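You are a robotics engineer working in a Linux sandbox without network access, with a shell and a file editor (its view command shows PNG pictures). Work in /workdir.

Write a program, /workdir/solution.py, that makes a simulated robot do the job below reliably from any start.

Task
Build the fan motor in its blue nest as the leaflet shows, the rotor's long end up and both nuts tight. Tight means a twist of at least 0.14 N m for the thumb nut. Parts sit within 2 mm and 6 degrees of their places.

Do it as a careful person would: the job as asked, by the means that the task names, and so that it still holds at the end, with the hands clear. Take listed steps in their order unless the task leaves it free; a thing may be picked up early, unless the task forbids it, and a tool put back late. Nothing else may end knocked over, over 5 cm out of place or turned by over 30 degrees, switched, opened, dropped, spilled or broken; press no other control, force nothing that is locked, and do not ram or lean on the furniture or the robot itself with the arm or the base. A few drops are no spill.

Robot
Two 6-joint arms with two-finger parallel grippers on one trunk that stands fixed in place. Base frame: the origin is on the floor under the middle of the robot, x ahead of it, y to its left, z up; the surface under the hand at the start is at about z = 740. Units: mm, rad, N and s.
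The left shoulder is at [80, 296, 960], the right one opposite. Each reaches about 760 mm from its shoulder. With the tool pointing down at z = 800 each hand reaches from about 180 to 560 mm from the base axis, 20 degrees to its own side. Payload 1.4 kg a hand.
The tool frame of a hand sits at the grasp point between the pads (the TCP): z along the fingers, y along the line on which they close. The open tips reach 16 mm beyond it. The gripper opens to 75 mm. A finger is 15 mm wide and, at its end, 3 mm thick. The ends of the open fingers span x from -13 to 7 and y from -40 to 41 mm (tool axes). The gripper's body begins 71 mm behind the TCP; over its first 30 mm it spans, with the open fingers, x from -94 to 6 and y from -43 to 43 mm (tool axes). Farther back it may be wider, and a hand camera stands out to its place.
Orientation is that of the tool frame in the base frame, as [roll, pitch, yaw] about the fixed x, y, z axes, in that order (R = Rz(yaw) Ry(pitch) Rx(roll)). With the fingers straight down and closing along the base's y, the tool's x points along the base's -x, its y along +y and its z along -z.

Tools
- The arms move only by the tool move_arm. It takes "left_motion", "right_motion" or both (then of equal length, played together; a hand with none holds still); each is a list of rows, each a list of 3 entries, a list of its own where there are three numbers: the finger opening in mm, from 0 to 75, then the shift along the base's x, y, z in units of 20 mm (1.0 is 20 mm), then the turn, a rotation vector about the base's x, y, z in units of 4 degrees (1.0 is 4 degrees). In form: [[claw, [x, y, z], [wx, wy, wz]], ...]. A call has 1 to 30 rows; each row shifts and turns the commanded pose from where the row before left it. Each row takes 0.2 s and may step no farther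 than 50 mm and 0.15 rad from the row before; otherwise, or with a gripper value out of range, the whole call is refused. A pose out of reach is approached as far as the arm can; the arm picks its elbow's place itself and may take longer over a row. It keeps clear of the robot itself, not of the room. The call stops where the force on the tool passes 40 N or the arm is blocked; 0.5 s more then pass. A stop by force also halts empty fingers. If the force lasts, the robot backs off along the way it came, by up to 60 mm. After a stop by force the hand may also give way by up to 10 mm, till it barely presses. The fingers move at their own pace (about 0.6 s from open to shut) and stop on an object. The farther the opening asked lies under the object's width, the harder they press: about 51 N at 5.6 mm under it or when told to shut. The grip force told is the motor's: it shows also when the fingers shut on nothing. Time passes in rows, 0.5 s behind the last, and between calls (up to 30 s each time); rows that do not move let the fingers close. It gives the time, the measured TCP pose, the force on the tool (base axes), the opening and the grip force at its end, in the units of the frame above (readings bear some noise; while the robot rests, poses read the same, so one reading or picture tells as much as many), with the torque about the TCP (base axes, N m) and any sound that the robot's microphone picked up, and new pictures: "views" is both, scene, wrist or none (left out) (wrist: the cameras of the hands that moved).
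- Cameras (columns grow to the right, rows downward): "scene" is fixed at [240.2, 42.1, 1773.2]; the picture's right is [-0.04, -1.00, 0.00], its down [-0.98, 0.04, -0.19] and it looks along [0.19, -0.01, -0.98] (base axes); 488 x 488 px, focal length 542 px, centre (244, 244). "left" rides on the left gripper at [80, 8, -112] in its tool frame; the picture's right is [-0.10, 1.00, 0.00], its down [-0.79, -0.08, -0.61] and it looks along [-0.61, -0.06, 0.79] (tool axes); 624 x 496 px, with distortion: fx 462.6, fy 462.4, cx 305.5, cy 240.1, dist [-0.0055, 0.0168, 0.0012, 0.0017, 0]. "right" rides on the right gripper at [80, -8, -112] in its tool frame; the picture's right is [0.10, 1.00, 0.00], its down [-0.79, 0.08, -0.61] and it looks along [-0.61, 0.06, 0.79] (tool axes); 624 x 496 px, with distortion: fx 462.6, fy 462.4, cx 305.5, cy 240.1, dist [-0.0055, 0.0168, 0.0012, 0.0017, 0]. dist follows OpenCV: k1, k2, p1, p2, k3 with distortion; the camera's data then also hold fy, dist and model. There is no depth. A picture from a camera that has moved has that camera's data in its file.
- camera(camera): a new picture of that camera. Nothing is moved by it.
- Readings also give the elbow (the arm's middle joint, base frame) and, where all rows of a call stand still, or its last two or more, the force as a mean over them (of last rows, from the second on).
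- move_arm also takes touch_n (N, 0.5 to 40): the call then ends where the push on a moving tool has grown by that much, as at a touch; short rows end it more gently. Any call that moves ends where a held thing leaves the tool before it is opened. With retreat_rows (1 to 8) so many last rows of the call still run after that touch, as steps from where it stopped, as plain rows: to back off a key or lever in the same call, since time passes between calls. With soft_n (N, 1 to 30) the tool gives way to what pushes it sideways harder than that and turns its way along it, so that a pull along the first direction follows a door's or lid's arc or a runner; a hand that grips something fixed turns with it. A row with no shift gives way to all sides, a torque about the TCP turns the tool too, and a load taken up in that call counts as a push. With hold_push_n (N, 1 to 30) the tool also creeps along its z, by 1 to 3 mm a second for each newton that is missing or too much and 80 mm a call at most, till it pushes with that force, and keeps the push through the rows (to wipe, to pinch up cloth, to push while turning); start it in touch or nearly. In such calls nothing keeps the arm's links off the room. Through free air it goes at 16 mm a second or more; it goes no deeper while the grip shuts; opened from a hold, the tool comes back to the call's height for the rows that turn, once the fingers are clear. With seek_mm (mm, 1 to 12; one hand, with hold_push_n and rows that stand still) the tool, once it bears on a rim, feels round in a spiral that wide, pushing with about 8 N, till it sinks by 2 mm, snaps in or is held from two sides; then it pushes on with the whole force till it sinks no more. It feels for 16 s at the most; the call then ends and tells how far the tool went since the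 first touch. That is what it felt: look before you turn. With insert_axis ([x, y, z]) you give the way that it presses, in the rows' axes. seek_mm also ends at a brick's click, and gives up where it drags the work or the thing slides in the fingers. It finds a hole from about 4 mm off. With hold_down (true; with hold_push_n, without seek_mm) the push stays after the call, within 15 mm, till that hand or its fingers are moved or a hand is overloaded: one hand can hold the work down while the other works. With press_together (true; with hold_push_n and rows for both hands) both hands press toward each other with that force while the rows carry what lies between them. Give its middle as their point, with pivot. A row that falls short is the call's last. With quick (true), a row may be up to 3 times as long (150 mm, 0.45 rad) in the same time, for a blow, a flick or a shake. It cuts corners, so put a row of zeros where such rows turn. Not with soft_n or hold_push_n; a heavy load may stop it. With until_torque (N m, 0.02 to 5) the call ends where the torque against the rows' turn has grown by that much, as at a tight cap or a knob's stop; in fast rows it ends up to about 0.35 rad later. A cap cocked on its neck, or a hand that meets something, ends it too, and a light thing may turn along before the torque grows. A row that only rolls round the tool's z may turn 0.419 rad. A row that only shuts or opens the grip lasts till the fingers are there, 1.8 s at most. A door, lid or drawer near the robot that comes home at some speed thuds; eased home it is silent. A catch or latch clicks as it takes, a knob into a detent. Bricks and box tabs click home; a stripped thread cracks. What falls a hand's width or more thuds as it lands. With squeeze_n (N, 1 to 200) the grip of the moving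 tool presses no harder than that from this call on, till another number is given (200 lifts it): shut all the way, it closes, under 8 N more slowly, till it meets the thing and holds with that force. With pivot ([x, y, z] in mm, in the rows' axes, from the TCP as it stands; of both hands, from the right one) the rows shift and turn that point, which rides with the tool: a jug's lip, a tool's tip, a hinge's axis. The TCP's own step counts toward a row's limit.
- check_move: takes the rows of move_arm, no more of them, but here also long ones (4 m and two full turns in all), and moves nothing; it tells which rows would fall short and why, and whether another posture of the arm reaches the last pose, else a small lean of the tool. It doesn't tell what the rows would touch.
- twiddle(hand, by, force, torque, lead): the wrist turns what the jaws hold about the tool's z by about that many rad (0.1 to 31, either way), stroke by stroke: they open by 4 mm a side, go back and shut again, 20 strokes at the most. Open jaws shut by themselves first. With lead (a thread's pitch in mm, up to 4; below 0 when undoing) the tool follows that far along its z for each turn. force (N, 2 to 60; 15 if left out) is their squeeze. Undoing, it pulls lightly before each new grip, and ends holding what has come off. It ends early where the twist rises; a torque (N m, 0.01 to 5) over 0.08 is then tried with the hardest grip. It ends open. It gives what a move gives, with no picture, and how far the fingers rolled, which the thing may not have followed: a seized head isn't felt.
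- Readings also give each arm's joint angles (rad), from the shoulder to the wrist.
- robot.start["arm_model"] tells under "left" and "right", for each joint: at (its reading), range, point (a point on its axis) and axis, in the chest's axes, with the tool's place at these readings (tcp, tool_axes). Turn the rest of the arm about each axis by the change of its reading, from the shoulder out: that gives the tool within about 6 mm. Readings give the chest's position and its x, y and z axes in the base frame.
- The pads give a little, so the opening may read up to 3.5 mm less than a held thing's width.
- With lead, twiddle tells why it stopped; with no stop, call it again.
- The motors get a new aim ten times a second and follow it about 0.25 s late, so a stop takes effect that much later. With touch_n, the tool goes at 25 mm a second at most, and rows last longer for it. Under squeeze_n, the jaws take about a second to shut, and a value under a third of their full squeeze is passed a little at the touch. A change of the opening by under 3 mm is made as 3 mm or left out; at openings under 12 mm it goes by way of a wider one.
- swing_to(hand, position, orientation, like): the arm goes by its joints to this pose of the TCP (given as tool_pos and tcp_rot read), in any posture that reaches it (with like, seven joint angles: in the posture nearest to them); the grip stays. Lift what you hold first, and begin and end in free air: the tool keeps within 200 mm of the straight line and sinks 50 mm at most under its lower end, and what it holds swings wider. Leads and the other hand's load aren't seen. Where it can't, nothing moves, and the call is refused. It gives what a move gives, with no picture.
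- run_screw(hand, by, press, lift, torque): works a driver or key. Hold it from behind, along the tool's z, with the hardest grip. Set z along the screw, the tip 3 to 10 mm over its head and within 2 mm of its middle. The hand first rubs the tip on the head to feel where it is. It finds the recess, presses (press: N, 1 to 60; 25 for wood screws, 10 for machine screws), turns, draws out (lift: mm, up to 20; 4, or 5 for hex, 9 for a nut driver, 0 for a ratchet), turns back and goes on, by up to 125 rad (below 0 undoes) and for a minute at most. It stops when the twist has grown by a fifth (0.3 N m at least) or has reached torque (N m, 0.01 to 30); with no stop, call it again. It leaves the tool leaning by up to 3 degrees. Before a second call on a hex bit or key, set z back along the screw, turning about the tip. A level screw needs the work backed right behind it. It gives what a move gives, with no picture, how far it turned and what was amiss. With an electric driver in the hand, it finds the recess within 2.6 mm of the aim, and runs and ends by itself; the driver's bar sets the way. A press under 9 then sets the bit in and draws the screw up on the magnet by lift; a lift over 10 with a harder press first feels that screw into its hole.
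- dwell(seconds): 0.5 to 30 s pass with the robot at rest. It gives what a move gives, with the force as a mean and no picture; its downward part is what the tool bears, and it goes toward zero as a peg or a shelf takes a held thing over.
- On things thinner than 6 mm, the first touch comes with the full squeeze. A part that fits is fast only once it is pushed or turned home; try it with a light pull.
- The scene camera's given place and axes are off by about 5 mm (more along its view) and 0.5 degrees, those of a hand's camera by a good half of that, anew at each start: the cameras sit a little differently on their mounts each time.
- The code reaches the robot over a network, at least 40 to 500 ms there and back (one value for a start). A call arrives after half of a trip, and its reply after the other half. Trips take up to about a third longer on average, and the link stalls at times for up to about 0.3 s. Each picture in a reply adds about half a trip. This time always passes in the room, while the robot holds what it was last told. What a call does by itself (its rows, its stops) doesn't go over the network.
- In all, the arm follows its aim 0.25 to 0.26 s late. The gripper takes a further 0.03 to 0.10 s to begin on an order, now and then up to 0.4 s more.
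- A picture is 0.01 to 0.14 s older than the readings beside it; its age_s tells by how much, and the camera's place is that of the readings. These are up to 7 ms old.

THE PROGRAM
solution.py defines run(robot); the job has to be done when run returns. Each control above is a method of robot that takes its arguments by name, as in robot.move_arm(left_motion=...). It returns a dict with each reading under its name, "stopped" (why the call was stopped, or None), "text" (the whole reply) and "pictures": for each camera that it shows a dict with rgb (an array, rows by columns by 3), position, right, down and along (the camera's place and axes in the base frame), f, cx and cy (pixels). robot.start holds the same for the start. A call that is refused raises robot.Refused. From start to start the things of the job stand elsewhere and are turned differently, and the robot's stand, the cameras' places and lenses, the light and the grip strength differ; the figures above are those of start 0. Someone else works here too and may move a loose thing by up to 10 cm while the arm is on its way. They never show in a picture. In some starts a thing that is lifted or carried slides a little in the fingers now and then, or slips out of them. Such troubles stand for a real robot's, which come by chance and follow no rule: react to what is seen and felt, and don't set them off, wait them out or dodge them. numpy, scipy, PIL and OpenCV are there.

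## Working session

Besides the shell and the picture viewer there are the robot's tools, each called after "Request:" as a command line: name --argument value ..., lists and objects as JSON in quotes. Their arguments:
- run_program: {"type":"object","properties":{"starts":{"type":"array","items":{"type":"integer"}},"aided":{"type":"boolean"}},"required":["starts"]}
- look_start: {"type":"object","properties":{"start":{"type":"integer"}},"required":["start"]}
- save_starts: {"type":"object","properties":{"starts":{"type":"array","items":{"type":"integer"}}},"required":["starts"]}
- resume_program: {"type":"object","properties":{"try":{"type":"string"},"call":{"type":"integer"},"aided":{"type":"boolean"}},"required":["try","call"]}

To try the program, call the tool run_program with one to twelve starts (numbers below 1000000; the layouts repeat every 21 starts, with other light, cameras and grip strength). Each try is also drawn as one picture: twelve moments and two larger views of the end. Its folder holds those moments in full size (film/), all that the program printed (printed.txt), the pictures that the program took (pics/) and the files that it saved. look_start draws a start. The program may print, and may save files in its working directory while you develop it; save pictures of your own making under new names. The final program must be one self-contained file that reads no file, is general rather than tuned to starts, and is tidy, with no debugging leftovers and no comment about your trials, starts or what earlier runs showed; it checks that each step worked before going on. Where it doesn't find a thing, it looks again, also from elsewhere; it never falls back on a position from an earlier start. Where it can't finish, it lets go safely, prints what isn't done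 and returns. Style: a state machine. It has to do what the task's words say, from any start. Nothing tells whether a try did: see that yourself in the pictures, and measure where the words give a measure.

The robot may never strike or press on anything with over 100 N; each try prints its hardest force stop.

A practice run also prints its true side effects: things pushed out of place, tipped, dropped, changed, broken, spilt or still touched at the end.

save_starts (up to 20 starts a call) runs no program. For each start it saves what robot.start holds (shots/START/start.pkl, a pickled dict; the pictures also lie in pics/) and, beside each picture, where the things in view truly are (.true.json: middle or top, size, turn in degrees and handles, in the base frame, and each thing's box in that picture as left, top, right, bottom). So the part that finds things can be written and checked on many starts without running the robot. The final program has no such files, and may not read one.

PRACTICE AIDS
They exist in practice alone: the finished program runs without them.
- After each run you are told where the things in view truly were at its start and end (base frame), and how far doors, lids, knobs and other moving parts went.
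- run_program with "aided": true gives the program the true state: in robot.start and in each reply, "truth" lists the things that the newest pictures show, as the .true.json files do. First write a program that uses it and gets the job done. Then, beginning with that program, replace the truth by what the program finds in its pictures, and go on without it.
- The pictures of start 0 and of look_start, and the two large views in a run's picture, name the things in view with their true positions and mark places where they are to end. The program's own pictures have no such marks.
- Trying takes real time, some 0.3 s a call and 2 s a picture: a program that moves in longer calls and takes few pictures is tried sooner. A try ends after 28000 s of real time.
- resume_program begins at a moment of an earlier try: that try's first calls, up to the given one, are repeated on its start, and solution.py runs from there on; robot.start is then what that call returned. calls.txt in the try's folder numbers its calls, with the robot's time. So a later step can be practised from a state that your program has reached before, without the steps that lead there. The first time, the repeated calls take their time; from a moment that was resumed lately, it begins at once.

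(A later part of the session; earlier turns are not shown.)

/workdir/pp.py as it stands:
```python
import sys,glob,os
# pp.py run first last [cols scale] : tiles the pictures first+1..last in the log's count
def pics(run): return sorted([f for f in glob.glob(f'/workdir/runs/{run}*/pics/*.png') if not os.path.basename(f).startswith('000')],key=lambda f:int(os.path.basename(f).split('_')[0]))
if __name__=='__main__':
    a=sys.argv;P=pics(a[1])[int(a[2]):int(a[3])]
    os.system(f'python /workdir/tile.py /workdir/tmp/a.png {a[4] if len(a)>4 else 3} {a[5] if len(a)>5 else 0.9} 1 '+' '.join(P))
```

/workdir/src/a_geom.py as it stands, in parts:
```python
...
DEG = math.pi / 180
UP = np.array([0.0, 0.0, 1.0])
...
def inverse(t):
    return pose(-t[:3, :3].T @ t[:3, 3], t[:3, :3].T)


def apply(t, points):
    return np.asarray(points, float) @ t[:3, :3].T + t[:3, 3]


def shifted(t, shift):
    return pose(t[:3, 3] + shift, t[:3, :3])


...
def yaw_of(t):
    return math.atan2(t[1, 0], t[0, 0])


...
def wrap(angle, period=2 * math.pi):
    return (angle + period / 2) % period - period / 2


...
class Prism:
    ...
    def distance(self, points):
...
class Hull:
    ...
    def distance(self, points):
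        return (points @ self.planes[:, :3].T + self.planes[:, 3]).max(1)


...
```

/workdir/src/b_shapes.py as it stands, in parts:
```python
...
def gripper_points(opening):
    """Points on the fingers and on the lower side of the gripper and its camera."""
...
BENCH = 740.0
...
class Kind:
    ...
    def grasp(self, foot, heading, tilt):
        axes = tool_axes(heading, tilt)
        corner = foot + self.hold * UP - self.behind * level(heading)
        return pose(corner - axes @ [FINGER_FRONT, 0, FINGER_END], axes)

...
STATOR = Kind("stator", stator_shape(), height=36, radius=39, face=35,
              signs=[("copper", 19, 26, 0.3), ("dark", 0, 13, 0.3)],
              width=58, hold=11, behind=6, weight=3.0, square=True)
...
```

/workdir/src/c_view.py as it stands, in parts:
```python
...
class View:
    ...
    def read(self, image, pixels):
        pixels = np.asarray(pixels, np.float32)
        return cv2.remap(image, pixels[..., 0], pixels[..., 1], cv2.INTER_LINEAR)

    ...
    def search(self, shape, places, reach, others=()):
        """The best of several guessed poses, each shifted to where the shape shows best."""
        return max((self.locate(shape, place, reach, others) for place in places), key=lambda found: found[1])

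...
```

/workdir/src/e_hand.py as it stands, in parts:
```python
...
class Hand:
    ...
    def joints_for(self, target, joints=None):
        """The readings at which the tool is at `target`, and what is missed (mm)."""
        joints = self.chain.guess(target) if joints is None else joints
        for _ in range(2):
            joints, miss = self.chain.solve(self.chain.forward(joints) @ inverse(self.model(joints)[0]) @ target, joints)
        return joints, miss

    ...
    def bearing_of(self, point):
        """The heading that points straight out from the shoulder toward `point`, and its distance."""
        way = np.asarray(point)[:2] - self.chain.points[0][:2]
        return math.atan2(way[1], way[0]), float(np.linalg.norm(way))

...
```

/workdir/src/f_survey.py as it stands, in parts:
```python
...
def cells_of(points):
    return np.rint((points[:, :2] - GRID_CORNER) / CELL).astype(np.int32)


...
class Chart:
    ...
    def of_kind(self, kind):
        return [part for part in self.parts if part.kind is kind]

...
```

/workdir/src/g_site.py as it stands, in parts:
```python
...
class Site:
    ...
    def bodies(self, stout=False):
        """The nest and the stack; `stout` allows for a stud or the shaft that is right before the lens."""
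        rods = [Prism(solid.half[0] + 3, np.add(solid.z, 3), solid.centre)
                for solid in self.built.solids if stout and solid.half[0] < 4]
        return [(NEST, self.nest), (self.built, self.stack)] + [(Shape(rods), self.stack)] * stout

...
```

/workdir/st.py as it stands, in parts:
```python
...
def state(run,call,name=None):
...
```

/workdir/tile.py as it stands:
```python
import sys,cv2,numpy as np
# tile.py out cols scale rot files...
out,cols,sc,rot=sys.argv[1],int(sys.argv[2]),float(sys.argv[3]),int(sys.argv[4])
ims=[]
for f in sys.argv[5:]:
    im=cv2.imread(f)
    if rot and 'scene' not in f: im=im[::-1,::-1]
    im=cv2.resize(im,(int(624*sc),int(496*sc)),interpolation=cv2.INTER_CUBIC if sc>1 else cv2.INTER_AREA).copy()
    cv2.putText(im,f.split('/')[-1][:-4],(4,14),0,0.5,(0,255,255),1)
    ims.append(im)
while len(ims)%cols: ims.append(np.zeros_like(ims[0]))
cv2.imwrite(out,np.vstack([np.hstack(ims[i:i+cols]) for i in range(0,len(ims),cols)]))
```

```bash
cd /workdir && cat src/b_shapes.py && cat build.py devrun.py x2.py sm.py lg.sh st.py t3.py
```

```text
# ---------------------------------------------------------------------------------------------
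# The gripper, in its tool frame
# ---------------------------------------------------------------------------------------------

FINGER_FRONT = 6.5  # x of the straight face on the camera's side
FINGER_END = 16.4  # z of the tips
FINGER_THICKNESS = [(16.4, 2.9), (-10.5, 7.8), (-47.0, 22.5), (-61.0, 24.0)]  # z, outer y
FINGER_BACK = [(16.4, -5.2, 0.0), (4.0, -16.6, 0.2), (-16.0, -34.6, 1.4), (-36.0, -53.2, 2.8),
               (-61.0, -90.0, 4.0)]  # z, x and inner y of the sloping edge
FINGER_SIDE = 15.3  # the greatest thickness behind the front face
LENS = np.array([80.0, 0.0, -112.0])
HAND_BALLS = np.array([[-10, 0, -20, 62], [-43, 0, -86, 80], [-43, 0, -150, 60], [40, 0, -115, 36],
                       [88, 0, -122, 36]], float)  # x, y, z, radius


def finger_section(z):
    """(x of the sloping edge, inner y, outer y) of a finger at a place along it."""
    back, thickness = np.array(FINGER_BACK[::-1]), np.array(FINGER_THICKNESS[::-1])
    return (np.interp(z, back[:, 0], back[:, 1]), np.interp(z, back[:, 0], back[:, 2]),
            np.interp(z, thickness[:, 0], thickness[:, 1]))


@functools.lru_cache(maxsize=64)
def gripper_points(opening):
    """Points on the fingers and on the lower side of the gripper and its camera."""
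    points = []
    for z in np.arange(FINGER_END, -61, -4.0):
        back, inner, outer = finger_section(z)
        for share in np.linspace(0, 1, 2 + int((FINGER_FRONT - back) / 7)):
            x = FINGER_FRONT + share * (back - FINGER_FRONT)
            for y in np.linspace(inner, min(outer, FINGER_SIDE) if share else outer, 2 + int(outer / 8)):
                points += [(x, opening / 2 + y, z), (x, -opening / 2 - y, z)]
    points += itertools.product(np.linspace(-40, 7, 4), np.linspace(-1, 1, 13) * (opening / 2 + 25), [-60])
    points += itertools.product(np.linspace(-94, 7, 9), np.linspace(-45, 45, 9), [-71])
    points += itertools.product((15, 30, 45, 60), (-12, 0, 12), [-100])
    points += [(88 + 19 * math.cos(angle), y, -122 + 19 * math.sin(angle))
               for angle in np.arange(-1, 3.5, 0.6) for y in (-24, -12, 0, 12, 24)]
    return np.array(points, float)


@functools.lru_cache(maxsize=64)
def gripper_shape(opening, side, margin=0.6):
    """`side` is +1 for the left hand and -1 for its mirror image, the right one."""
    shape = Shape()
    for way in (1, -1):
        def at(x, y, z):
            return [x, way * (opening / 2 + y), z]

        for levels in ((FINGER_END, -10.5), (-10.5, -32.0), (-32.0, -61.0)):
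            corners = []
            for z in levels:
                back, inner, outer = finger_section(z)
                corners += [at(FINGER_FRONT, inner, z), at(FINGER_FRONT, outer, z),
                            at(back, inner, z), at(back, min(outer, FINGER_SIDE), z)]
            shape.solids.append(Hull(corners, margin))
        shape.line(at(FINGER_FRONT, 3.18, 15), at(FINGER_FRONT, 7.39, -8), [0, way, 0], pitch=1.5)
        shape.line(at(FINGER_FRONT, 8.79, -13), at(FINGER_FRONT, 19.98, -40), [0, way, 0], pitch=1.5)
        shape.line(at(FINGER_FRONT, 0.2, 16.6), at(FINGER_FRONT, 2.4, 16.6), [0, 0, 1], pitch=0.5)
        sloping = [at(*finger_section(z)[:2], z) for z in (14, 4, -16, -24 if way == side else -34)]
        for start, end in zip(sloping, sloping[1:]):
            shape.line(start, end, [0, -way, 0], pitch=2.0)
    rail = side * (opening / 2 + np.array([-38.0, 25.0]))
    shape.solids.append(Hull(list(itertools.product((-40, 7), rail, (-60, -72))), margin))
    shape.solids.append(Hull(list(itertools.product((-94, 7), (-45, 45), (-71, -101))), margin))
    return shape


# ---------------------------------------------------------------------------------------------
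# The nest and the motor's parts, each with its origin in the middle of its foot
# ---------------------------------------------------------------------------------------------

BENCH = 740.0
CORNER = 23.25  # the posts, studs and corner holes lie at plus and minus this
CORNERS = [(sx * CORNER, sy * CORNER) for sx in (1, -1) for sy in (1, -1)]
STUDS = [(CORNER, -CORNER), (-CORNER, CORNER)]
STUD_TOP = 78.5


def nest_shape():
    shape = Shape([Prism((43.1, 57.05), (0, 7.65), square=True),
                   Prism(41.5, (7.65, 17.1), bore=30.3, square=True, square_bore=True)])
    shape.outline((43.1, 57.05), 7.65)
    shape.outline((43.1, 57.05), 1.2, FROM_BLUE, (0.3, -1))
    shape.outline(41.5, 17.1)
    shape.outline(30.3, 17.1, outward=(-1, 0))
    return shape


def rear_shape():
    """The rear bracket; its origin is that of the nest in which it lies."""
    shape = Shape([Prism(29.0, (8, 14.0), square=True, bore=5.0), Prism(14.4, (14.0, 17.4), bore=11.7)])
    shape.circle(14.4, 17.4)
    shape.circle(11.7, 17.4, outward=(-1, 0))
    shape.circle(5.0, 14.1, DARKER, outward=(-1, 0))
    for centre in CORNERS:
        shape.solids.append(Prism(5.03, (14.0, 29.95), centre))
        shape.circle(5.03, 29.95, centre=centre)
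        shape.flank(5.03, (18, 28), centre=centre)
    for centre in STUDS:
        shape.solids.append(Prism(2.5, (29.95, STUD_TOP - 0.8), centre))
        shape.flank(2.5, (68.3, 76.2), centre=centre, pitch=1)
        shape.circle(2.5, 66.6, centre=centre, outward=(0.3, -1), pitch=0.8)
        shape.circle(1.65, STUD_TOP, centre=centre, outward=(1, 1), pitch=0.8)
    return shape


def bearing_shape():
    shape = Shape([Prism(10.6, (0, 6.4), bore=4.6)])
    shape.circle(11.1, 6.56, pitch=1.3)
    shape.circle(10.95, 0, outward=(0.3, -1), pitch=2.5)
    shape.flank(10.95, (1, 6))
    shape.circle(9.08, 7, FROM_RED, pitch=1.3)
    shape.circle(6.21, 7, TO_RED, pitch=1.3)
    shape.circle(3.96, 6.3, DARKER, outward=(-1, 0), pitch=1.3)
    return shape


def rounded_slab(half, z, bore=0.0):
    return [Prism((half, 23), z, square=True, bore=bore), Prism((23, half), z, square=True, bore=bore),
            *(Prism(half - CORNER, z, centre) for centre in CORNERS)]


def stator_shape():
    shape = Shape([*rounded_slab(28.3, (8.2, 27.7), 18.2), Prism(24.8, (0, 35.2), bore=19.6)])
    shape.outline(28.65, 27.9, corner=5.6)
    shape.outline(28.65, 8.05, outward=(0.3, -1), corner=5.6)
    for centre in CORNERS:
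        shape.circle(2.87, 27.9, DARKER, centre, (-1, 0), pitch=1.5)
        shape.flank(5.5, (10, 26), centre=centre)
    shape.circle(25.25, 35.6, FROM_COPPER, pitch=2.5)
    shape.circle(19.3, 35.6, FROM_COPPER, outward=(-1, 0), pitch=2.5)
    shape.circle(24.95, 28.0, FROM_COPPER, outward=(0.3, -1), pitch=2.5)
    shape.flank(24.95, (29, 35), FROM_COPPER)
    shape.circle(17.7, 27.9, DARKER, outward=(-1, 0), pitch=2.5)
    return shape


def rotor_shape():
    shape = Shape([Prism(17.1, (20.4, 39.6)), Prism(5.6, (11, 48.5)), Prism(3.5, (0, 92))])
    shape.circle(17.6, 39.9, DARKER)
    shape.circle(17.4, 36.8, DARKER, outward=(0.3, -1))
    shape.circle(17.4, 23.0, BRIGHTER, outward=(0.3, -1))
    shape.circle(17.4, 20.0, outward=(0.3, -1))
    shape.flank(17.4, (24, 36), BRIGHTER)
    shape.circle(6.0, 48.8)
    shape.flank(6.0, (42, 48))
    shape.flank(3.8, (51, 91))
    shape.flank(3.8, (1, 10))
    return shape


def bracket_shape():
    shape = Shape([*rounded_slab(28.7, (16.2, 19.8)), Prism(11.5, (19, 23.3), bore=5.3), Prism(14, (13, 17))])
    shape.outline(29.15, 20.0, corner=6.3)
    shape.outline(29.15, 16.05, outward=(0.3, -1), corner=6.3)
    for centre in CORNERS:
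        shape.solids.append(Prism(5.2, (0, 16.2), centre))
        shape.circle(2.85, 20.0, DARKER, centre, (-1, 0), pitch=1.5)
        shape.flank(5.5, (1, 15), centre=centre)
        shape.circle(5.5, 0, centre=centre, outward=(0.3, -1))
    shape.circle(11.9, 23.55)
    shape.circle(11.9, 20.1, outward=(0.3, -1))
    shape.circle(5.05, 23.55, DARKER, outward=(-1, 0))
    return shape


def nut_shape():
    shape = Shape([Prism(8.5, (4.0, 11.5), bore=3), Prism(5.2, (0, 4.0))])
    shape.circle(8.99, 12, FROM_BRASS, pitch=1.2)
    shape.circle(8.99, 3.85, FROM_BRASS, outward=(0.3, -1), pitch=1.2)
    shape.flank(8.85, (4.5, 11), FROM_BRASS, pitch=1)
    shape.circle(2.76, 11.87, DARKER, outward=(-1, 0), pitch=1)
    shape.circle(5.5, 0, FROM_BRASS, outward=(0.3, -1), pitch=1.2)
    return shape


NEST = nest_shape()
REAR = rear_shape()


class Kind:
    """A kind of part.

    Finding it: seen from above at the height `face`, each of its `signs` (colour, inner radius, outer
    radius, share) is a ring of which at least that share has the colour.
    Holding it: the fingers' lowest corners lie `hold` above its foot and `behind` short of its axis.
    """

    def __init__(self, name, shape, height, radius, face, signs, width, hold, behind, weight, square=False):
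        self.name = name
        self.shape = shape
        self.height = height
        self.radius = radius
        self.face = face
        self.signs = signs
        self.width = width
        self.hold = hold
        self.behind = behind
        self.weight = weight
        self.square = square
        self.claw = min(75.0, width + 20.0)
        self.bounds = Shape([Prism(radius, (0, face + 1)), Prism(width / 2, (0, height))])

    def grasp(self, foot, heading, tilt):
        axes = tool_axes(heading, tilt)
        corner = foot + self.hold * UP - self.behind * level(heading)
        return pose(corner - axes @ [FINGER_FRONT, 0, FINGER_END], axes)

    def release_claw(self):
        return min(75.0, self.width + (6 if self.height < 20 else 16))

    def turns(self, foot):
        return [upright(foot, yaw * DEG) for yaw in (range(0, 90, 6) if self.square else [0])]

    def underside(self):
        return np.array([[0, 0, 0], *(self.radius * level(angle) for angle in np.arange(0, 6, 0.5))])


BEARING = Kind("bearing", bearing_shape(), height=7, radius=11, face=7,
               signs=[("red", 5.5, 9.5, 0.25), ("mat", 16, 22, 0.55)],
               width=22, hold=2.5, behind=2, weight=0.1)
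STATOR = Kind("stator", stator_shape(), height=36, radius=39, face=35,
              signs=[("copper", 19, 26, 0.3), ("dark", 0, 13, 0.3)],
              width=58, hold=11, behind=6, weight=3.0, square=True)
ROTOR = Kind("rotor", rotor_shape(), height=93, radius=17.5, face=40,
             signs=[("grey", 6, 16, 0.6), ("dark", 17, 26, 0.03), ("mat", 22, 30, 0.3)],
             width=8, hold=58, behind=4, weight=1.7)
BRACKET = Kind("front bracket", bracket_shape(), height=24, radius=39, face=20,
               signs=[("alloy", 13, 27, 0.6), ("dark", 0, 5, 0.15), ("mat", 44, 52, 0.35)],
               width=58, hold=8, behind=5, weight=0.5, square=True)
NUT = Kind("thumb nut", nut_shape(), height=12, radius=9, face=12,
           signs=[("brass", 3.5, 8.5, 0.55), ("mat", 15, 21, 0.5)],
           width=18, hold=4.5, behind=2, weight=0.2)
KINDS = (STATOR, BRACKET, ROTOR, BEARING, NUT)


class Step:
    """One step of the leaflet. Heights are those of the part's foot over the nest's.

    The part has to be in line at each of its `gates`, and has passed one when it is `through` below it.
    From the last gate on it may need a push of up to `force`. The fingers take it down to `rest`, and it
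    ends at `seat`. Fingertips `span` apart can press on its face.
    """

    def __init__(self, name, kind, gates, seat, force, span=0.0, rest=None, through=2.2, centre=(0.0, 0.0)):
        self.name = name
        self.kind = kind
        self.gates = gates
        self.seat = seat
        self.force = force
        self.span = span
        self.rest = seat if rest is None else rest
        self.through = through
        self.centre = centre


STEPS = (Step("lower bearing", BEARING, [17.9], seat=14.0, force=0, span=12, rest=16.9),
         Step("stator", STATOR, [70.5], seat=22.0, force=8, span=42),
         Step("rotor", ROTOR, [37.6, 30.0, 21.0], seat=10.0, force=30, span=18, through=3.5),
         Step("upper bearing", BEARING, [102.5], seat=58.7, force=32, span=12, through=4.0),
         Step("front bracket", BRACKET, [87.0, 78.5], seat=50.2, force=12, span=30),
         Step("first nut", NUT, [78.3], seat=70.0, force=3, rest=74.6, centre=STUDS[0]),
         Step("second nut", NUT, [78.3], seat=70.0, force=3, rest=74.6, centre=STUDS[1]))
import sys,glob,re
# build.py final | dev [run call STATE] | files...
src=''.join(open(f).read() for f in sorted(glob.glob('/workdir/src/[a-z]_*.py')))
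a=sys.argv[1:] or ['dev']
if a[0]=='final': src=''.join(l for l in src.splitlines(True) if not l.rstrip().endswith('#D'))
else:
    src+=open('/workdir/devrun.py').read()+'RESUME=%r\n'%((a[1],int(a[2]),a[3]) if len(a)>3 else None,)
    if len(a)==2 or len(a)==5: src+=open(a[-1]).read()
open('/workdir/solution.py','w').write(src)


# ---- development harness
import pickle,time,os,io,sys
np.set_printoptions(precision=2,suppress=True,linewidth=250)
D6=np.array([1,1,1,1/DEG,1/DEG,1/DEG])
_log=None
def trace(*a,**k):
    global _log
    if _log is None: _log=open('log.txt','w')
    print(*a,**k,file=_log,flush=True)
_rec=None
def record(what,h,**k):
    global _rec
    if _rec is None: _rec=open('rec.pkl','wb')
    if 'fit' in k:
        f=k.pop('fit');k.update(place=f.place,information=f.information,agreement=f.agreement,step=f.step,loose=bool(f.slopes[0,36]),errors=h.errors.copy())
    r=h.reply
    pickle.dump(dict(what=what,n=h.robot.n,hand=h.name,joints=h.joints,slack=h.slack,weight=h.weight,push=h.push,aim=h.aim,command=h.command,read=h.read,tool=h.place,lag=h.lag.values.copy(),
        force=r[h.name+'_ft_force'],torque=r[h.name+'_torque'],opening=h.opening,time=r.get('time_s'),text=r.get('text'),**k),_rec);_rec.flush()
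class Counter:
    """Counts calls and pictures, keeps the last truth."""
    def __init__(s,robot,n=0):
        s.robot=robot;s.Refused=robot.Refused;s.start=robot.start;s.n=n;s.pics=0;s.time=0;s.truth=robot.start.get('truth');s.t0=time.time()
    def __getattr__(s,name):
        if name.startswith('__'): raise AttributeError(name)
        def call(**kw):
            r=getattr(s.robot,name)(**kw);s.n+=1;s.pics+=len(r.get('pictures') or {});s.time=r.get('time_s',s.time)
            if r.get('pictures') and r.get('truth'): s.truth=r['truth']
            odd=[l for l in r['text'].split('\n') if not l.startswith(('left','right','chest','time_s','picture','/')) or 'reach' in l]
            if odd: trace('  {',s.n,' | '.join(odd)[:300],'}')
            return r
        return call
class _P(pickle.Pickler):
    def persistent_id(s,o):
        if isinstance(o,Counter): return 'robot'
        if isinstance(o,type) and globals().get(o.__name__) is o: return 'g:'+o.__name__
        if isinstance(o,State): return 's:'+o.name
        if isinstance(o,Kind): return 'k:%d'%KINDS.index(o)
        if isinstance(o,Step): return 't:%d'%STEPS.index(o)
        if isinstance(o,dict) and 'rgb' in o: return 'none'
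def _load(f,robot):
    class U(pickle.Unpickler):
        def persistent_load(s,p):
            if p=='robot': return robot
            if p=='none': return None
            k,v=p.split(':');return {'g':lambda:globals()[v],'s':lambda:State[v],'k':lambda:KINDS[int(v)],'t':lambda:STEPS[int(v)]}[k]()
    return U(open(f,'rb')).load()
def enter(job,state):
    r=job.robot
    trace(f'\n== {state.name} {job.steps[0].name if job.steps else ""} call {r.n} pics {r.pics} t {r.time} real {time.time()-r.t0:.0f}')
    if state in (State.NEXT_STEP,State.RECOVER,State.FINISH) and r.truth: trace('  truth',[(t['name'][:9],*t['centre'][:2],t['foot_top_z'][0]-740,t.get('tilt')) for t in r.truth if 'leaflet' not in t['name']])
    if KEEP and state not in (State.FIND_NEST,State.CALIBRATE):
        ch=job.site.chart if job.site else None
        if ch: ch.sights=[];ch.room=ch.room.astype(np.float16)
        import gzip
        with gzip.open(f'state_{r.n}_{state.name}.pkl','wb',1) as f: _P(f).dump((job,state))
KEEP=True
def run(robot):
    if RESUME:
        import gzip,glob
        f=glob.glob(f'/workdir/runs/{RESUME[0]}/state_{RESUME[1]}_{RESUME[2]}.pkl')[0];open('/tmp/_s%d.pkl'%os.getpid(),'wb').write(gzip.open(f).read())
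        rb=Counter(robot,RESUME[1]);job,state=_load('/tmp/_s%d.pkl'%os.getpid(),rb)
        for h in job.hands: h.reply={**h.reply,'pictures':None}
        job.run(state)
    else: Job(Counter(robot)).run()
Job.run_down=lambda job: State.NEXT_STEP
STEPS[5].seat=STEPS[6].seat=74.6
import sys,glob,re
# short summary: only the unusual states of runs
LIM=dict(FIND_NEST=3,CALIBRATE=11,SURVEY=6,PICK=11,INSERT=14,RELEASE=5,CHECK=2,PRESS=12,RUN_DOWN=0,TIGHTEN=0,NEXT_STEP=0,FINISH=3)
for f in sorted(sum((glob.glob(f'/workdir/runs/{a}*/log.txt') for a in sys.argv[1:]),[])):
    L=open(f).read().split('\n');out=f.split('/')[-2]+':';step=None;real=''
    S=[(i,re.match(r'== (\w+) (.*) call (\d+) pics (\d+) t (\S+) real (\d+)',l)) for i,l in enumerate(L) if l.startswith('== ')]
    for k,(i,m) in enumerate(S):
        j,n=S[k+1] if k+1<len(S) else (len(L),m);c=int(n[3])-int(m[3]);x=''
        for l in L[i:j]:
            if l.startswith('TROUBLE'): x+='<<'+l.split(' ',2)[2][:60]+'>>'
            s=re.search(r'slid \[([^]]*)\]',l)
            if s:
                v=list(map(float,s[1].split()));d=sum(a*a for a in v[:3])**.5
                if d>1.5 or abs(v[4])>3: x+=f'~{d:.0f}/{v[4]:.0f}'
            if re.search(r'\{ \d+ ',l) and not re.search(r'taken|torque grew|hardest at \d+ N \}',l): x+='{'+l.split('{')[1][:70]+'}'
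        if x or c>LIM.get(m[1],-1) or m[1]=='PRESS' and 'lower' not in m[2]:
            if m[2]!=step: step=m[2];out+=f' | {step}'
            out+=f' {m[1][:4].lower()}@{m[3]}+{c}'+x
        real=m[1]+' t '+m[5]+' real '+m[6]
    print(out,'||',real)
#!/bin/bash
# lg.sh run call [lines]: the log from the state that begins at this call
grep -v -E "taken|^  truth|hardest at [0-9]+ N \}|^$" /workdir/runs/$1*/log.txt | awk -v p="call $2 pics" 'index($0,p){f=1} f' | head -${3:-20} | cut -c1-${4:-160} | tr -s ' '
from dev import *
import gzip
exec(open('/workdir/devrun.py').read().split('def enter')[0].replace('def trace','def trace_').replace('def record','def record_'))
def state(run,call,name=None):
    f=glob.glob(f'/workdir/runs/{run}*/state_{call}_{name or "*"}.pkl')[0];open('/tmp/_st.pkl','wb').write(gzip.open(f).read())
    class U(pickle.Unpickler):
        def find_class(s,m,n): return globals()[n] if n in globals() and not m.startswith(('numpy','collections','builtins')) else super().find_class(m,n)
        def persistent_load(s,p):
            if p in('robot','none'): return None
            k,v=p.split(':');return {'g':lambda:globals()[v],'s':lambda:State[v],'k':lambda:KINDS[int(v)],'t':lambda:STEPS[int(v)]}[k]()
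    return U(open('/tmp/_st.pkl','rb')).load()[0]
from dev import *
import time
NM={'ball bearing':BEARING,'thumb nut':NUT,'wound stator':STATOR,'rotor':ROTOR,'front motor bracket':BRACKET}
NY=[90,190,40,140,-10,-10,-10,-10,-10,190,190,None]
for k in map(int,sys.argv[1:]):
    s=pickle.load(open(f'shots/{k}/start.pkl','rb'));T=json.load(open(f'shots/{k}/pics/000_scene.true.json'));T=T if isinstance(T,list) else T['things']
    class Rb: start=s
    H=[Hand(Rb,n) for n in ('left','right')]
    for h in H: h.joints=h.lookout(PARKING[h.name]*DEG,280)
    t=[t for t in T if t['name'].startswith('rear')]
    g=blue_patch(View(s['pictures']['scene']))
    n=t[0]['centre'][:2] if t else [round((g[0,3]-35)/50)*50+35,round((g[1,3]+10)/50)*50-10]
    site=Site(H,upright([*n,740]));ch=site.chart=Chart(site.nest,site.bodies(),KINDS);ch.bare[:]=True
    ch.parts=[Part(NM[t['name']],upright([*t['centre'][:2],740],t['yaw']*DEG),1) for t in T if t['name'] in NM]
    cl=np.ones_like(ch.bare,np.uint8);c=cells_of(site.nest[None,:3,3]+[45,-146,0])[0];cl[c[1]-19:c[1]+19,c[0]-12:c[0]+12]=0;ch.room=cv2.distanceTransform(cl,cv2.DIST_L2,3)*CELL
    out=f'{k} {n} ';t0=time.time()
    for st in STEPS:
        for r in range(3):
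            p=site.plan(st,r<2) if ch.of_kind(st.kind) else None
            if p is None: out+='NONE ';break
            out+=f'{p.hand.name[0]}{p.tilt/DEG:.0f}/{p.give/DEG:.0f}c{p.cost:.0f}'+('>' if p.spot is not None else ' ')
            ch.parts.remove(p.part)
            if p.spot is None: break
            ch.parts.append(Part(st.kind,upright(p.spot,p.give),1))
        if st.kind is NUT:
            x=site.strokes(st);out+=f'[{x[0].name[0]}{x[1]/DEG:.0f}:{(x[2][0]-x[2][-1])/DEG:.0f}] ' if x else '[NO] '
        site.built=site.built.joined(st.kind.shape,(*st.centre,st.seat))
    print(out,round(time.time()-t0),flush=True)
```

```bash
cd /workdir && cat dev.py && sed -n 1,149p src/c_view.py && python t3.py 9 10 15 18 19 0
```

```text
import pickle, json, sys, glob, os
for f in sorted(glob.glob('/workdir/src/[a-z]_*.py')): exec(compile(open(f).read(),f,'exec'))
np.set_printoptions(precision=2,suppress=True,linewidth=200)
def load_pic(path):
    d=json.load(open(path[:-4]+'.json')); d['rgb']=cv2.imread(path)[:,:,::-1]; return d
def draw(view,bodies,others=(),box=None,sc=3,gam=0.8,flip=True):
    im=(255*(view.rgb/255)**gam).astype(np.uint8)[:,:,::-1]
    pts=[]
    for i,(s,p) in enumerate(bodies):
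        l,n,c=view.edges(s,p,[b for j,b in enumerate(bodies) if j!=i]+list(others))
        if len(l)==0: continue
        px=view.project(apply(p,l)); o,w=view.match(px,n,c,0.8); pts.append(np.c_[px,w])
    pts=np.vstack(pts) if pts else np.zeros((0,3))
    if box is None:
        box=[*np.maximum(pts[:,:2].min(0)-15,0).astype(int),*np.minimum(pts[:,:2].max(0)+15,view.size).astype(int)] if len(pts) else [0,0,*view.size]
    x0,y0,x1,y1=box
    c=cv2.resize(im[y0:y1,x0:x1],None,fx=sc,fy=sc,interpolation=cv2.INTER_CUBIC)
    for u,v,w in pts:
        cv2.circle(c,(int(((u-x0+.5)*sc-.5)*16),int(((v-y0+.5)*sc-.5)*16)),int(16*(1.0 if sc>2 else 0.7)),(0,255,255) if w>0.25 else (0,0,255),-1,cv2.LINE_AA,4)
    return c[::-1,::-1].copy() if flip else c
def sheet(ims,out,W=1800):
    rows=[];cur=[];w=0
    for i in ims:
        if w+i.shape[1]>W and cur: rows.append(cur);cur=[];w=0
        cur.append(i);w+=i.shape[1]+2
    rows.append(cur);R=[]
    for r in rows:
        H=max(i.shape[0] for i in r);R.append(np.hstack([np.pad(i,((0,H-i.shape[0]+2),(0,2),(0,0))) for i in r]))
    W=max(r.shape[1] for r in R)
    cv2.imwrite(out,np.vstack([np.pad(r,((0,0),(0,W-r.shape[1]),(0,0))) for r in R]))
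def dims_fit(make,D,free,data,spreads=(2,1.5,1,1,0.8,0.8),prior=0.7,verbose=True):
    """data: list of [view,place,cov,prior_place,others]; joint fit of dimensions and poses"""
    D=dict(D);D0=dict(D)
    for sp in spreads:
        S=make(D);n=len(free);H=np.eye(n)/prior**2*0.05;g=np.zeros(n);back=[]
        Sd=[make({**D,k:D[k]+1e-3}) for k in free]
        for d in data:
            v,place,cov,pp,oth=d
            eye=apply(inverse(place),v.eye);rows=S.edges(eye)
            l,nr,c=v.edges(S,place,oth)
            idx=[np.argmin(np.abs(rows[:,:3]-x).sum(1)) for x in l]
            P=apply(place,l);px=v.project(P);o,w=v.match(px,nr,c,sp)
            pull=np.stack([((v.project(P+0.01*a)-px)*nr).sum(1)/0.01 for a in np.eye(3)],1)
            Jp=np.hstack([pull,np.cross(P-place[:3,3],pull)])
            Jd=[]
            for s2 in Sd:
                r2=s2.edges(eye)
                Jd.append((((r2[idx,:3]-l)/1e-3@place[:3,:3].T)*pull).sum(1) if len(r2)==len(rows) else np.zeros(len(l)))
            Jd=np.array(Jd).T;K=np.linalg.inv(cov)
            A=Jp.T@(Jp*w[:,None])+K;B=Jp.T@(Jd*w[:,None]);b=Jp.T@(w*o)+K@difference(pp,place)
            Ai=np.linalg.inv(A);H+=Jd.T@(Jd*w[:,None])-B.T@Ai@B;g+=Jd.T@(w*o)-B.T@Ai@b;back.append((Ai,B,b))
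        x=np.linalg.solve(H,g)
        for k,dx in zip(free,x):D[k]+=dx
        for d,(Ai,B,b) in zip(data,back): d[1]=nudged(d[1],Ai@(b-B@x))
    if verbose:
        sd=np.sqrt(np.diag(np.linalg.inv(H)))*0.5
        print('  '.join(f'{k}={D[k]:.2f}({s:.2f})' for k,s in zip(free,sd)))
    return D
def read_tool(r,h): return pose(r[h+'_tool_pos'],Rotation.from_euler('xyz',r[h+'_tcp_rot']).as_matrix())
def finger_cal(r,h):
    v=View(r['pictures'][h]);cam=inverse(read_tool(r,h))@v.camera;v.camera=cam
    S=gripper_shape(r[h+'_opening'],1 if h=='left' else -1);S.solids=[];p=np.eye(4);best=None
    for dz in (-4,0,4):
        p0=shifted(p,v.camera[:3,2]*dz);sh,sc=v.best_shift(S,p0,30)
        if best is None or sc>best[0]: best=(sc,shifted(p0,(v.rays(v.centre+sh)-v.rays(v.centre))*130))
    ft=v.fit(S,p,uncertainty(3,.25),start=best[1],spreads=(6,4,4,3,2,1.5,1,.8))
    return inverse(ft.place)@cam,ft
D6=np.array([1,1,1,1/DEG,1/DEG,1/DEG])
def trace(*a,**k): pass
def record(*a,**k): pass
def records(run):
    f=open(glob.glob(f'/workdir/runs/{run}*/rec.pkl')[0],'rb');R=[]
    while True:
        try: R.append(pickle.load(f))
        except EOFError: return R


# ---------------------------------------------------------------------------------------------
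# Pictures, and fitting shapes to them
# ---------------------------------------------------------------------------------------------

# How far (pixels) a fit looks for edges, round by round.
NARROW = (4, 3, 2, 1.5, 1, 0.8, 0.8)
WIDE = (8, 6, 6, 4, 4, 3, 2, 1.5, 1, 0.8, 0.8)


class Fit:
    """A pose found in a picture, with its information matrix and the share of edges that agree."""

    def __init__(self, place, information, agreement, count):
        self.place = place
        self.information = information
        self.agreement = agreement
        self.count = count

    def good(self, agreement=0.55, count=25):
        return self.agreement >= agreement and self.count >= count


class View:
    """An undistorted picture and the pose of its camera (x right, y down, z along)."""

    def __init__(self, picture):
        self.focal = np.array([picture["f"], picture.get("fy", picture["f"])], float)
        self.centre = np.array([picture["cx"], picture["cy"]], float)
        rgb = np.ascontiguousarray(picture["rgb"]).astype(np.float32)
        self.size = np.array(rgb.shape[1::-1])
        if picture.get("dist") is not None:
            matrix = np.diag([*self.focal, 1.0])
            matrix[:2, 2] = self.centre
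            maps = cv2.initUndistortRectifyMap(matrix, np.array(picture["dist"], float), None, matrix,
                                               tuple(map(int, self.size)), cv2.CV_32FC1)
            rgb = cv2.remap(rgb, *maps, cv2.INTER_CUBIC, borderMode=cv2.BORDER_REPLICATE)
        self.rgb = np.clip(rgb, 0, 255)
        smooth = cv2.GaussianBlur(self.rgb, (0, 0), 0.7)
        self.slope = [cv2.Scharr(smooth, cv2.CV_32F, *axis) / 32 for axis in ((1, 0), (0, 1))]
        self.level = cv2.GaussianBlur(self.rgb.mean(2), (0, 0), 4) + 25
        axes = np.array([picture["right"], picture["down"], picture["along"]], float).T
        self.camera = pose(picture["position"], Rotation.from_matrix(axes).as_matrix())

    @property
    def eye(self):
        return self.camera[:3, 3]

    def project(self, points):
        local = apply(inverse(self.camera), points)
        return local[..., :2] / np.maximum(local[..., 2:], 1) * self.focal + self.centre

    def inside(self, pixels, border=3):
        return ((pixels > border) & (pixels < self.size - 1 - border)).all(-1)

    def rays(self, pixels):
        flat = (np.asarray(pixels, float) - self.centre) / self.focal
        return np.concatenate([flat, np.ones_like(flat[..., :1])], -1) @ self.camera[:3, :3].T

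    def on_level(self, pixels, z):
        ray = self.rays(pixels)
        return self.eye + ray * (z - self.eye[2]) / np.minimum(ray[..., 2:], -1e-3)

    def read(self, image, pixels):
        pixels = np.asarray(pixels, np.float32)
        return cv2.remap(image, pixels[..., 0], pixels[..., 1], cv2.INTER_LINEAR)

    def edges(self, shape, place, others=()):
        """The visible edge samples: places in the shape's frame, normals in the picture, colours."""
        rows = shape.edges(apply(inverse(place), self.eye))
        rows = rows[self.inside(self.project(apply(place, rows[:, :3])))]
        rows = rows[~hidden(apply(place, rows[:, :3] + 0.15 * rows[:, 6:9]), self.eye, [(shape, place), *others])]
        pixels = self.project(apply(place, rows[:, :3]))
        along = self.project(apply(place, rows[:, :3] + 0.1 * rows[:, 3:6])) - pixels
        out = self.project(apply(place, rows[:, :3] + 0.1 * rows[:, 6:9])) - pixels
        normals = unit(along[:, ::-1] * [1, -1])
        return rows[:, :3], normals * np.sign((normals * out).sum(1, keepdims=True) + 1e-12), rows[:, 9:]

    def strength(self, pixels, normals, colours):
        """How well an edge of the given kind shows at each pixel (samples by candidates), 0 to 1."""
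        slope = sum(self.read(self.slope[k], pixels) * normals[:, k, None, None] for k in (0, 1))
        signed = np.maximum((slope * colours[:, None]).sum(2), 0)
        free = ~colours.any(1, keepdims=True)
        contrast = np.where(free, np.linalg.norm(slope, axis=2), signed) / (self.read(self.level, pixels) + 1e-3)
        return contrast ** 2 / (contrast ** 2 + 0.035 ** 2), contrast

    def best_shift(self, shape, place, reach, others=(), pitch=2.0):
        """The shift in the picture at which the shape's edges show best, and their mean strength."""
        local, normals, colours = self.edges(shape, place, others)
        if len(local) < 10:
            return np.zeros(2), 0.0
        keep = slice(None, None, max(1, len(local) // 120))
        steps = np.arange(-reach, reach + 0.1, pitch)
        shifts = np.stack(np.meshgrid(steps, steps), -1).reshape(-1, 2)
        pixels = self.project(apply(place, local[keep]))[:, None] + shifts
        score = self.strength(pixels, normals[keep], colours[keep])[0].mean(0)
        return shifts[score.argmax()], float(score.max())

    def locate(self, shape, place, reach, others=()):
        """The pose shifted across the line of sight to where the shape shows best, and how well."""
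        middle = apply(place, shape.samples[:, :3].mean(0))
        shift, score = self.best_shift(shape, place, reach, others, max(1.0, reach / 22))
        before, after = unit(self.rays(self.project(middle) + [[0, 0], shift]))
        return shifted(place, (after - before) * np.linalg.norm(middle - self.eye)), score

    def search(self, shape, places, reach, others=()):
        """The best of several guessed poses, each shifted to where the shape shows best."""
        return max((self.locate(shape, place, reach, others) for place in places), key=lambda found: found[1])

    def match(self, pixels, normals, colours, spread):
        """For each sample, the offset along its normal to the likeliest edge, and a weight."""
        steps = np.arange(-2.5 * spread - 1.5, 2.5 * spread + 1.6, 0.5)
        strength, contrast = self.strength(pixels[:, None] + normals[:, None] * steps[:, None], normals, colours)
        before, middle, after = contrast[:, :-2], contrast[:, 1:-1], contrast[:, 2:]
        peak = (middle >= before) & (middle > after)
        offsets = steps[1:-1] + 0.25 * (before - after) / np.minimum(before - 2 * middle + after, -1e-9) * peak
        weights = peak * strength[:, 1:-1] * np.exp(-0.5 * (offsets / spread) ** 2)
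        best = (np.arange(len(pixels)), weights.argmax(1))
        return offsets[best], weights[best]

    def fit(self, shape, prior, covariance, others=(), start=None, spreads=NARROW):
        """Refines the shape's pose on its edges; `covariance` is that of a nudge of `prior`."""
        place = prior if start is None else start
        stiffness = np.linalg.inv(covariance)
        sampled = None
        for spread in spreads:
            if sampled is None or separation(place, sampled) > 1:
                sampled = place
                local, normals, colours = self.edges(shape, place, others)
            if len(local) < 8:
                return Fit(prior, np.zeros((6, 6)), 0.0, 0)
            points = apply(place, local)
            pixels = self.project(points)
            offsets, weights = self.match(pixels, normals, colours, spread)
            pull = np.stack([((self.project(points + 0.01 * axis) - pixels) * normals).sum(1) / 0.01
                             for axis in np.eye(3)], 1)
            jacobian = np.hstack([pull, np.cross(points - place[:3, 3], pull)])
            scale = weights / (0.5 + 0.5 * spread) ** 2 / 2
            information = jacobian.T @ (jacobian * scale[:, None])
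            step = np.linalg.solve(information + stiffness,
                                   jacobian.T @ (scale * offsets) + stiffness @ difference(prior, place))
            place = nudged(place, step)
        return Fit(place, information, float((weights > 0.25).mean()), len(local))


def uncertainty(shift, angle):
    """A covariance from spreads of the shift (mm) and of the turn (degrees), each one or three."""
    return np.diag(np.r_[np.ones(3) * shift, np.ones(3) * angle * DEG] ** 2)
9 [535.0, 190.0] l18/-45c13 l46/-43c73>l18/-0c4 l18/-15c0 l18/-15c1 l18/-0c8 l22/-15c2 [l18:84] r38/43c28>l18/-8c1 [l26:132]  15
10 [535.0, 190.0] l18/-45c12 l34/0c12 l18/-15c0 l18/-15c1 l18/0c7 l18/-15c2 [l18:84] l30/-7c7 [l26:132]  14
15 [535, 90] l18/-45c12 l30/0c16 l34/-22c11 l18/-22c3 l30/0c12 l30/-22c7 [l26:72] l34/-22c29 [l26:132]  16
18 [535, 90] l26/-37c14 l18/-0c8 l18/-22c2 l26/-22c7 r18/43c23>l18/-0c6 l26/-22c6 [l26:72] r18/43c12>l18/-22c1 [l26:132]  16
19 [535.0, 90.0] l18/-45c12 l18/0c8 l18/-22c2 l18/-22c2 r18/43c19>l18/0c6 l34/-22c10 [l26:72] l30/-22c10 [l26:132]  17
0 [535.0, 90.0] l18/-45c12 l18/-0c10 l38/-22c20 l18/-22c3 r18/43c22>l18/-0c6 l30/-22c7 [l26:72] l34/-22c18 [l26:132]  16/workdir/src/g_site.py:189: RuntimeWarning: overflow encountered in multiply
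  bare = cv2.distanceTransform(self.chart.bare.astype(np.uint8), cv2.DIST_L2, 3) * CELL
```

```bash
cd /workdir && ls runs | tail -14; d=$(ls -d runs/049*93*); ls $d $d/pics | head -70 | tr '\n' ' '; head -c 600 $d/pics/$(ls $d/pics | grep true | head -20 | tail -1); grep -E "chart|truth" $d/log.txt | head -4 | cut -c1-400
```

```text
047_start92
048_start92
049_start100
049_start101
049_start110
049_start111
049_start113
049_start93
049_start94
049_start95
049_start96
049_start97
049_start98
049_start99
runs/049_start93: calls.txt film film.png log.txt pics printed.txt rec.pkl solution.py state_105_RECOVER.pkl state_106_CHECK.pkl state_107_SURVEY.pkl state_113_RECOVER.pkl state_114_CHECK.pkl state_115_SURVEY.pkl state_121_RECOVER.pkl state_122_CHECK.pkl state_123_SURVEY.pkl state_129_RECOVER.pkl state_130_CHECK.pkl state_131_SURVEY.pkl state_137_GIVE_UP.pkl state_14_SURVEY.pkl state_20_PICK.pkl state_21_RECOVER.pkl state_22_CHECK.pkl state_24_SURVEY.pkl state_30_PICK.pkl state_37_INSERT.pkl state_43_RELEASE.pkl state_48_CHECK.pkl state_49_PRESS.pkl state_58_CHECK.pkl state_59_NEXT_STEP.pkl state_59_SURVEY.pkl state_65_RECOVER.pkl state_66_CHECK.pkl state_67_SURVEY.pkl state_73_RECOVER.pkl state_74_CHECK.pkl state_75_SURVEY.pkl state_81_RECOVER.pkl state_82_CHECK.pkl state_83_SURVEY.pkl state_89_RECOVER.pkl state_90_CHECK.pkl state_91_SURVEY.pkl state_97_RECOVER.pkl state_98_CHECK.pkl state_99_SURVEY.pkl  runs/049_start93/pics: 000_left.json 000_left.png 000_right.json 000_right.png 000_scene.json 000_scene.png 003_scene.json 003_scene.png 004_left.json 004_left.png 005_left.json 005_left.png 007_left.json 007_left.png 008_left.json 008_left.png 010_left.json 010_left.png   chart [('thumb nut', 647.0, -100.0), ('stator', 648.0, 43.0), ('front bracket', 363.0, 160.0), ('bearing',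 441.0, 460.0), ('rotor', 460.0, 53.0), ('bearing', 474.0, 108.0), ('thumb nut', 578.0, 292.0)]
  truth [('ball bear', 389.0, 413.0, 0.0, 0), ('ball bear', 483.0, 100.0, 0.0, 0), ('wound sta', 662.0, 44.0, 0.0, 0), ('rotor', 470.0, 44.0, 0.0, 0), ('front mot', 371.0, 148.0, 0.0, 0), ('thumb nut', 579.0, 288.0, 0.0, 0), ('thumb nut', 662.0, -103.0, 0.0, 0), ('rear moto', 535.0, 190.0, 8.0, 0)]
  chart [('stator', 648.0, 46.0), ('front bracket', 363.0, 162.0), ('bearing', 366.0, 406.0), ('rotor', 459.0, 53.0), ('bearing', 474.0, 108.0), ('thumb nut', 578.0, 293.0), ('thumb nut', 646.0, -100.0)]
  truth [('ball bear', 535.0, 190.0, 14.0, 0), ('ball bear', 483.0, 100.0, 0.0, 0), ('wound sta', 662.0, 44.0, 0.0, 0), ('rotor', 470.0, 44.0, 0.0, 0), ('front mot', 371.0, 148.0, 0.0, 0), ('thumb nut', 579.0, 288.0, 0.0, 0), ('thumb nut', 662.0, -103.0, 0.0, 0), ('rear moto', 535.0, 190.0, 8.0, 0)]head: error reading 'runs/049_start93/pics/': Is a directory
```

```bash
cd /workdir && cat > a9.py <<'E'
import glob,re
for f in sorted(glob.glob('runs/049*/log.txt')):
    L=open(f).read().split('\n');o=[]
    for i,l in enumerate(L):
        if l.startswith('== PICK'):
            for m in L[i+1:i+4]:
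                s=re.search(r'see (\S+) \[([^]]*)\]',m)
                if s:
                    v=list(map(float,s[2].split()));o.append(f'{l.split()[-9][:3]}{v[0]:.0f},{v[1]:.0f}' if float(s[1])>.6 else 'X');break
    print(f.split('/')[1][9:],' '.join(o))
E
python a9.py; ./lg.sh 049_start99 $(grep "== PICK second" runs/049_start99/log.txt | head -1 | awk '{print $6}') 14; grep -B3 -m1 "== PICK second" runs/049_start99/log.txt | cut -c1-200
```

```text
100 bea1,-0 sta1,-0 rot1,1 bea2,-4 bra3,-2 nut-2,1 nut-2,1 nut-1,-2
101 bea-0,-1 sta0,3 rot-1,2 rot-1,2 bea-0,-5 bra-1,1 nut-0,-5 nut-2,0
110 bea3,2 sta0,4 rot-0,3 bea4,-6 bra1,1 nut2,1 nut3,6
111 bea3,3 X sta1,4 rot0,0 bea-3,2 bra-4,1 nut-2,1 nut4,2
113 bea2,-3 sta0,3 rot-1,2 bea11,-7 bra-2,0 nut1,-1 nut-1,2
93 X bea0,0
94 bea7,-2 sta-0,2 rot-2,-3 bea1,-1 bra-1,-0 nut-1,-0 nut4,0
95 bea2,-1 sta-0,3 rot0,2 bea-2,-2 bra-1,3 nut-2,3 nut-1,8
96 bea2,0 sta2,0 rot2,-0 bea-4,9 bra-1,-3 nut1,4 nut-4,-3
97 bea1,-0 X sta-0,3 rot-0,0 bea-0,2 bra-1,0 nut0,-2 nut-1,1 nut1,-1
98 bea0,4 sta-2,0 rot1,2 bea-3,-4 bra-3,5 nut-2,4 nut-3,3
99 bea1,-2 sta-0,0 rot-1,-0 bea-2,1 bra-4,0 nut-3,1 nut-4,-2 nut-5,0 nut-2,1 nut-4,-2 nut-4,0 nut-3,1 nut-3,2 nut-3,-0 nut-2,-1 nut-3,-1
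== PICK second nut call 214 pics 142 t 396.8 real 476
 see 0.94 [-4.27 -1.51 0.11 -0.02 -0.04 -0. ] miss [-20.02 -0.19 52.49 -0.55 -0.49 -0.1 ]
 see 0.86 [ 0.07 1.18 0.21 -0.05 -0.04 -0.03] miss [-0.85 -4.32 16.88 -0.44 -0.79 -0.28]
 see 0.88 [ 0.13 0.52 -0.39 -0.04 -0.02 -0.01] miss [ 1.12 -2.68 7.01 -0.39 -0.43 -0.2 ]
 see 0.88 [ 0.15 0.82 -0.5 -0. -0.02 -0. ] miss [ 3.67 -1.23 6.97 0.27 -1.32 0.09]
 see 0.87 [-0.61 -0.74 -0.59 -0.03 -0.02 0. ] miss [ 2.93 -2.97 6.82 0.01 -1.06 -0.1 ]
 see 0.88 [-0.05 0.09 -0.39 -0.03 -0.01 -0. ] miss [ 4.12 -1.91 7.01 0.16 -1.29 0.03]
 see 0.88 [-0.1 0.1 -0.89 -0.02 -0.02 -0. ] miss [ 4.04 -2.06 6.65 0.08 -1.27 -0.01]
TROUBLE PICK the fingers do not get round the thumb nut
== RECOVER second nut call 253 pics 149 t 452.6 real 598
== CHECK second nut call 254 pics 149 t 453.8 real 601
[0.98/309][0.79/614] on stack 0.18 103 [-0.22 -0.22 72.55 -2.12 -0.83 0. ]
== SURVEY second nut call 256 pics 150 t 458.3 real 606
 chart [('thumb nut', 623.0, 38.0)]
  chart [('thumb nut', 622.0, 40.0)]
  plan left 27.8 [621.82  40.47 740.  ] [ 34.   -7.5 -22. ] None

== PICK second nut call 214 pics 142 t 396.8 real 476
```

```bash
cd /workdir && cat > a9.py <<'E'
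from st import *
j=state('049_start93',65);s=j.site;ch=s.chart;ch.room=ch.room.astype(float)
p=ch.of_kind(STATOR)[0];print(p.foot,yaw_of(p.place)/DEG,s.nest[:3,3],yaw_of(s.nest)/DEG)
for h in j.hands:
    b=h.bearing_of(p.foot)[0]
    for sw in wrap(yaw_of(p.place)-b,90*DEG)+np.array([-1,0,1])*90*DEG:
        if abs(sw)>70*DEG: continue
        for t in (30,34,38,42,46,50,54):
            g=STATOR.grasp(p.foot,b+sw,t*DEG);q,m=h.joints_for(g);q2,m2=h.joints_for(shifted(g,30*UP))
            if m>3: continue
            P=apply(g,gripper_points(75.));c,r=cells_of(P).T;cl=np.maximum(ch.room[r,c],P[:,2]-BENCH-28);i=cl.argmin()
            print(h.name,round((b+sw)/DEG),t,'bend %.2f %.2f'%(q[2],q2[2]),'clutter',cl.min().round(),P[i].round(),gripper_points(75.)[i].round(),'parts',[round(x.kind.bounds.distance(P-x.foot)) for x in ch.parts if x is not p and x.kind.bounds.distance(P-x.foot)<30],'nest',round(min(sh.distance(apply(inverse(pl),P)) for sh,pl in s.bodies())))
E
python a9.py; python pp.py 049_start93 61 62 2 1.3
```

```text
[648.41  46.07 740.  ] 37.75001094272437 [530. 197. 740.] -2.4895553588867103
left -52 42 bend 0.47 0.40 clutter 0.0 [602.  34. 766.] [  6. -44.  -4.] parts [] nest -1
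left -52 46 bend 0.75 0.73 clutter 0.0 [601.  35. 765.] [  6. -44.  -4.] parts [] nest 0
left -52 50 bend 0.92 0.92 clutter 0.0 [603.  34. 761.] [  6. -43.   0.] parts [] nest -1
left -52 54 bend 1.05 1.05 clutter 0.0 [603.  35. 760.] [  6. -43.   0.] parts [] nest -4
right 38 50 bend 0.63 0.62 clutter 1.0 [601.  63. 769.] [  6.  42. -12.] parts [] nest 79
right 38 54 bend 0.84 0.84 clutter 0.0 [601.  66. 765.] [ 6. 45. -8.] parts [] nest 79
```

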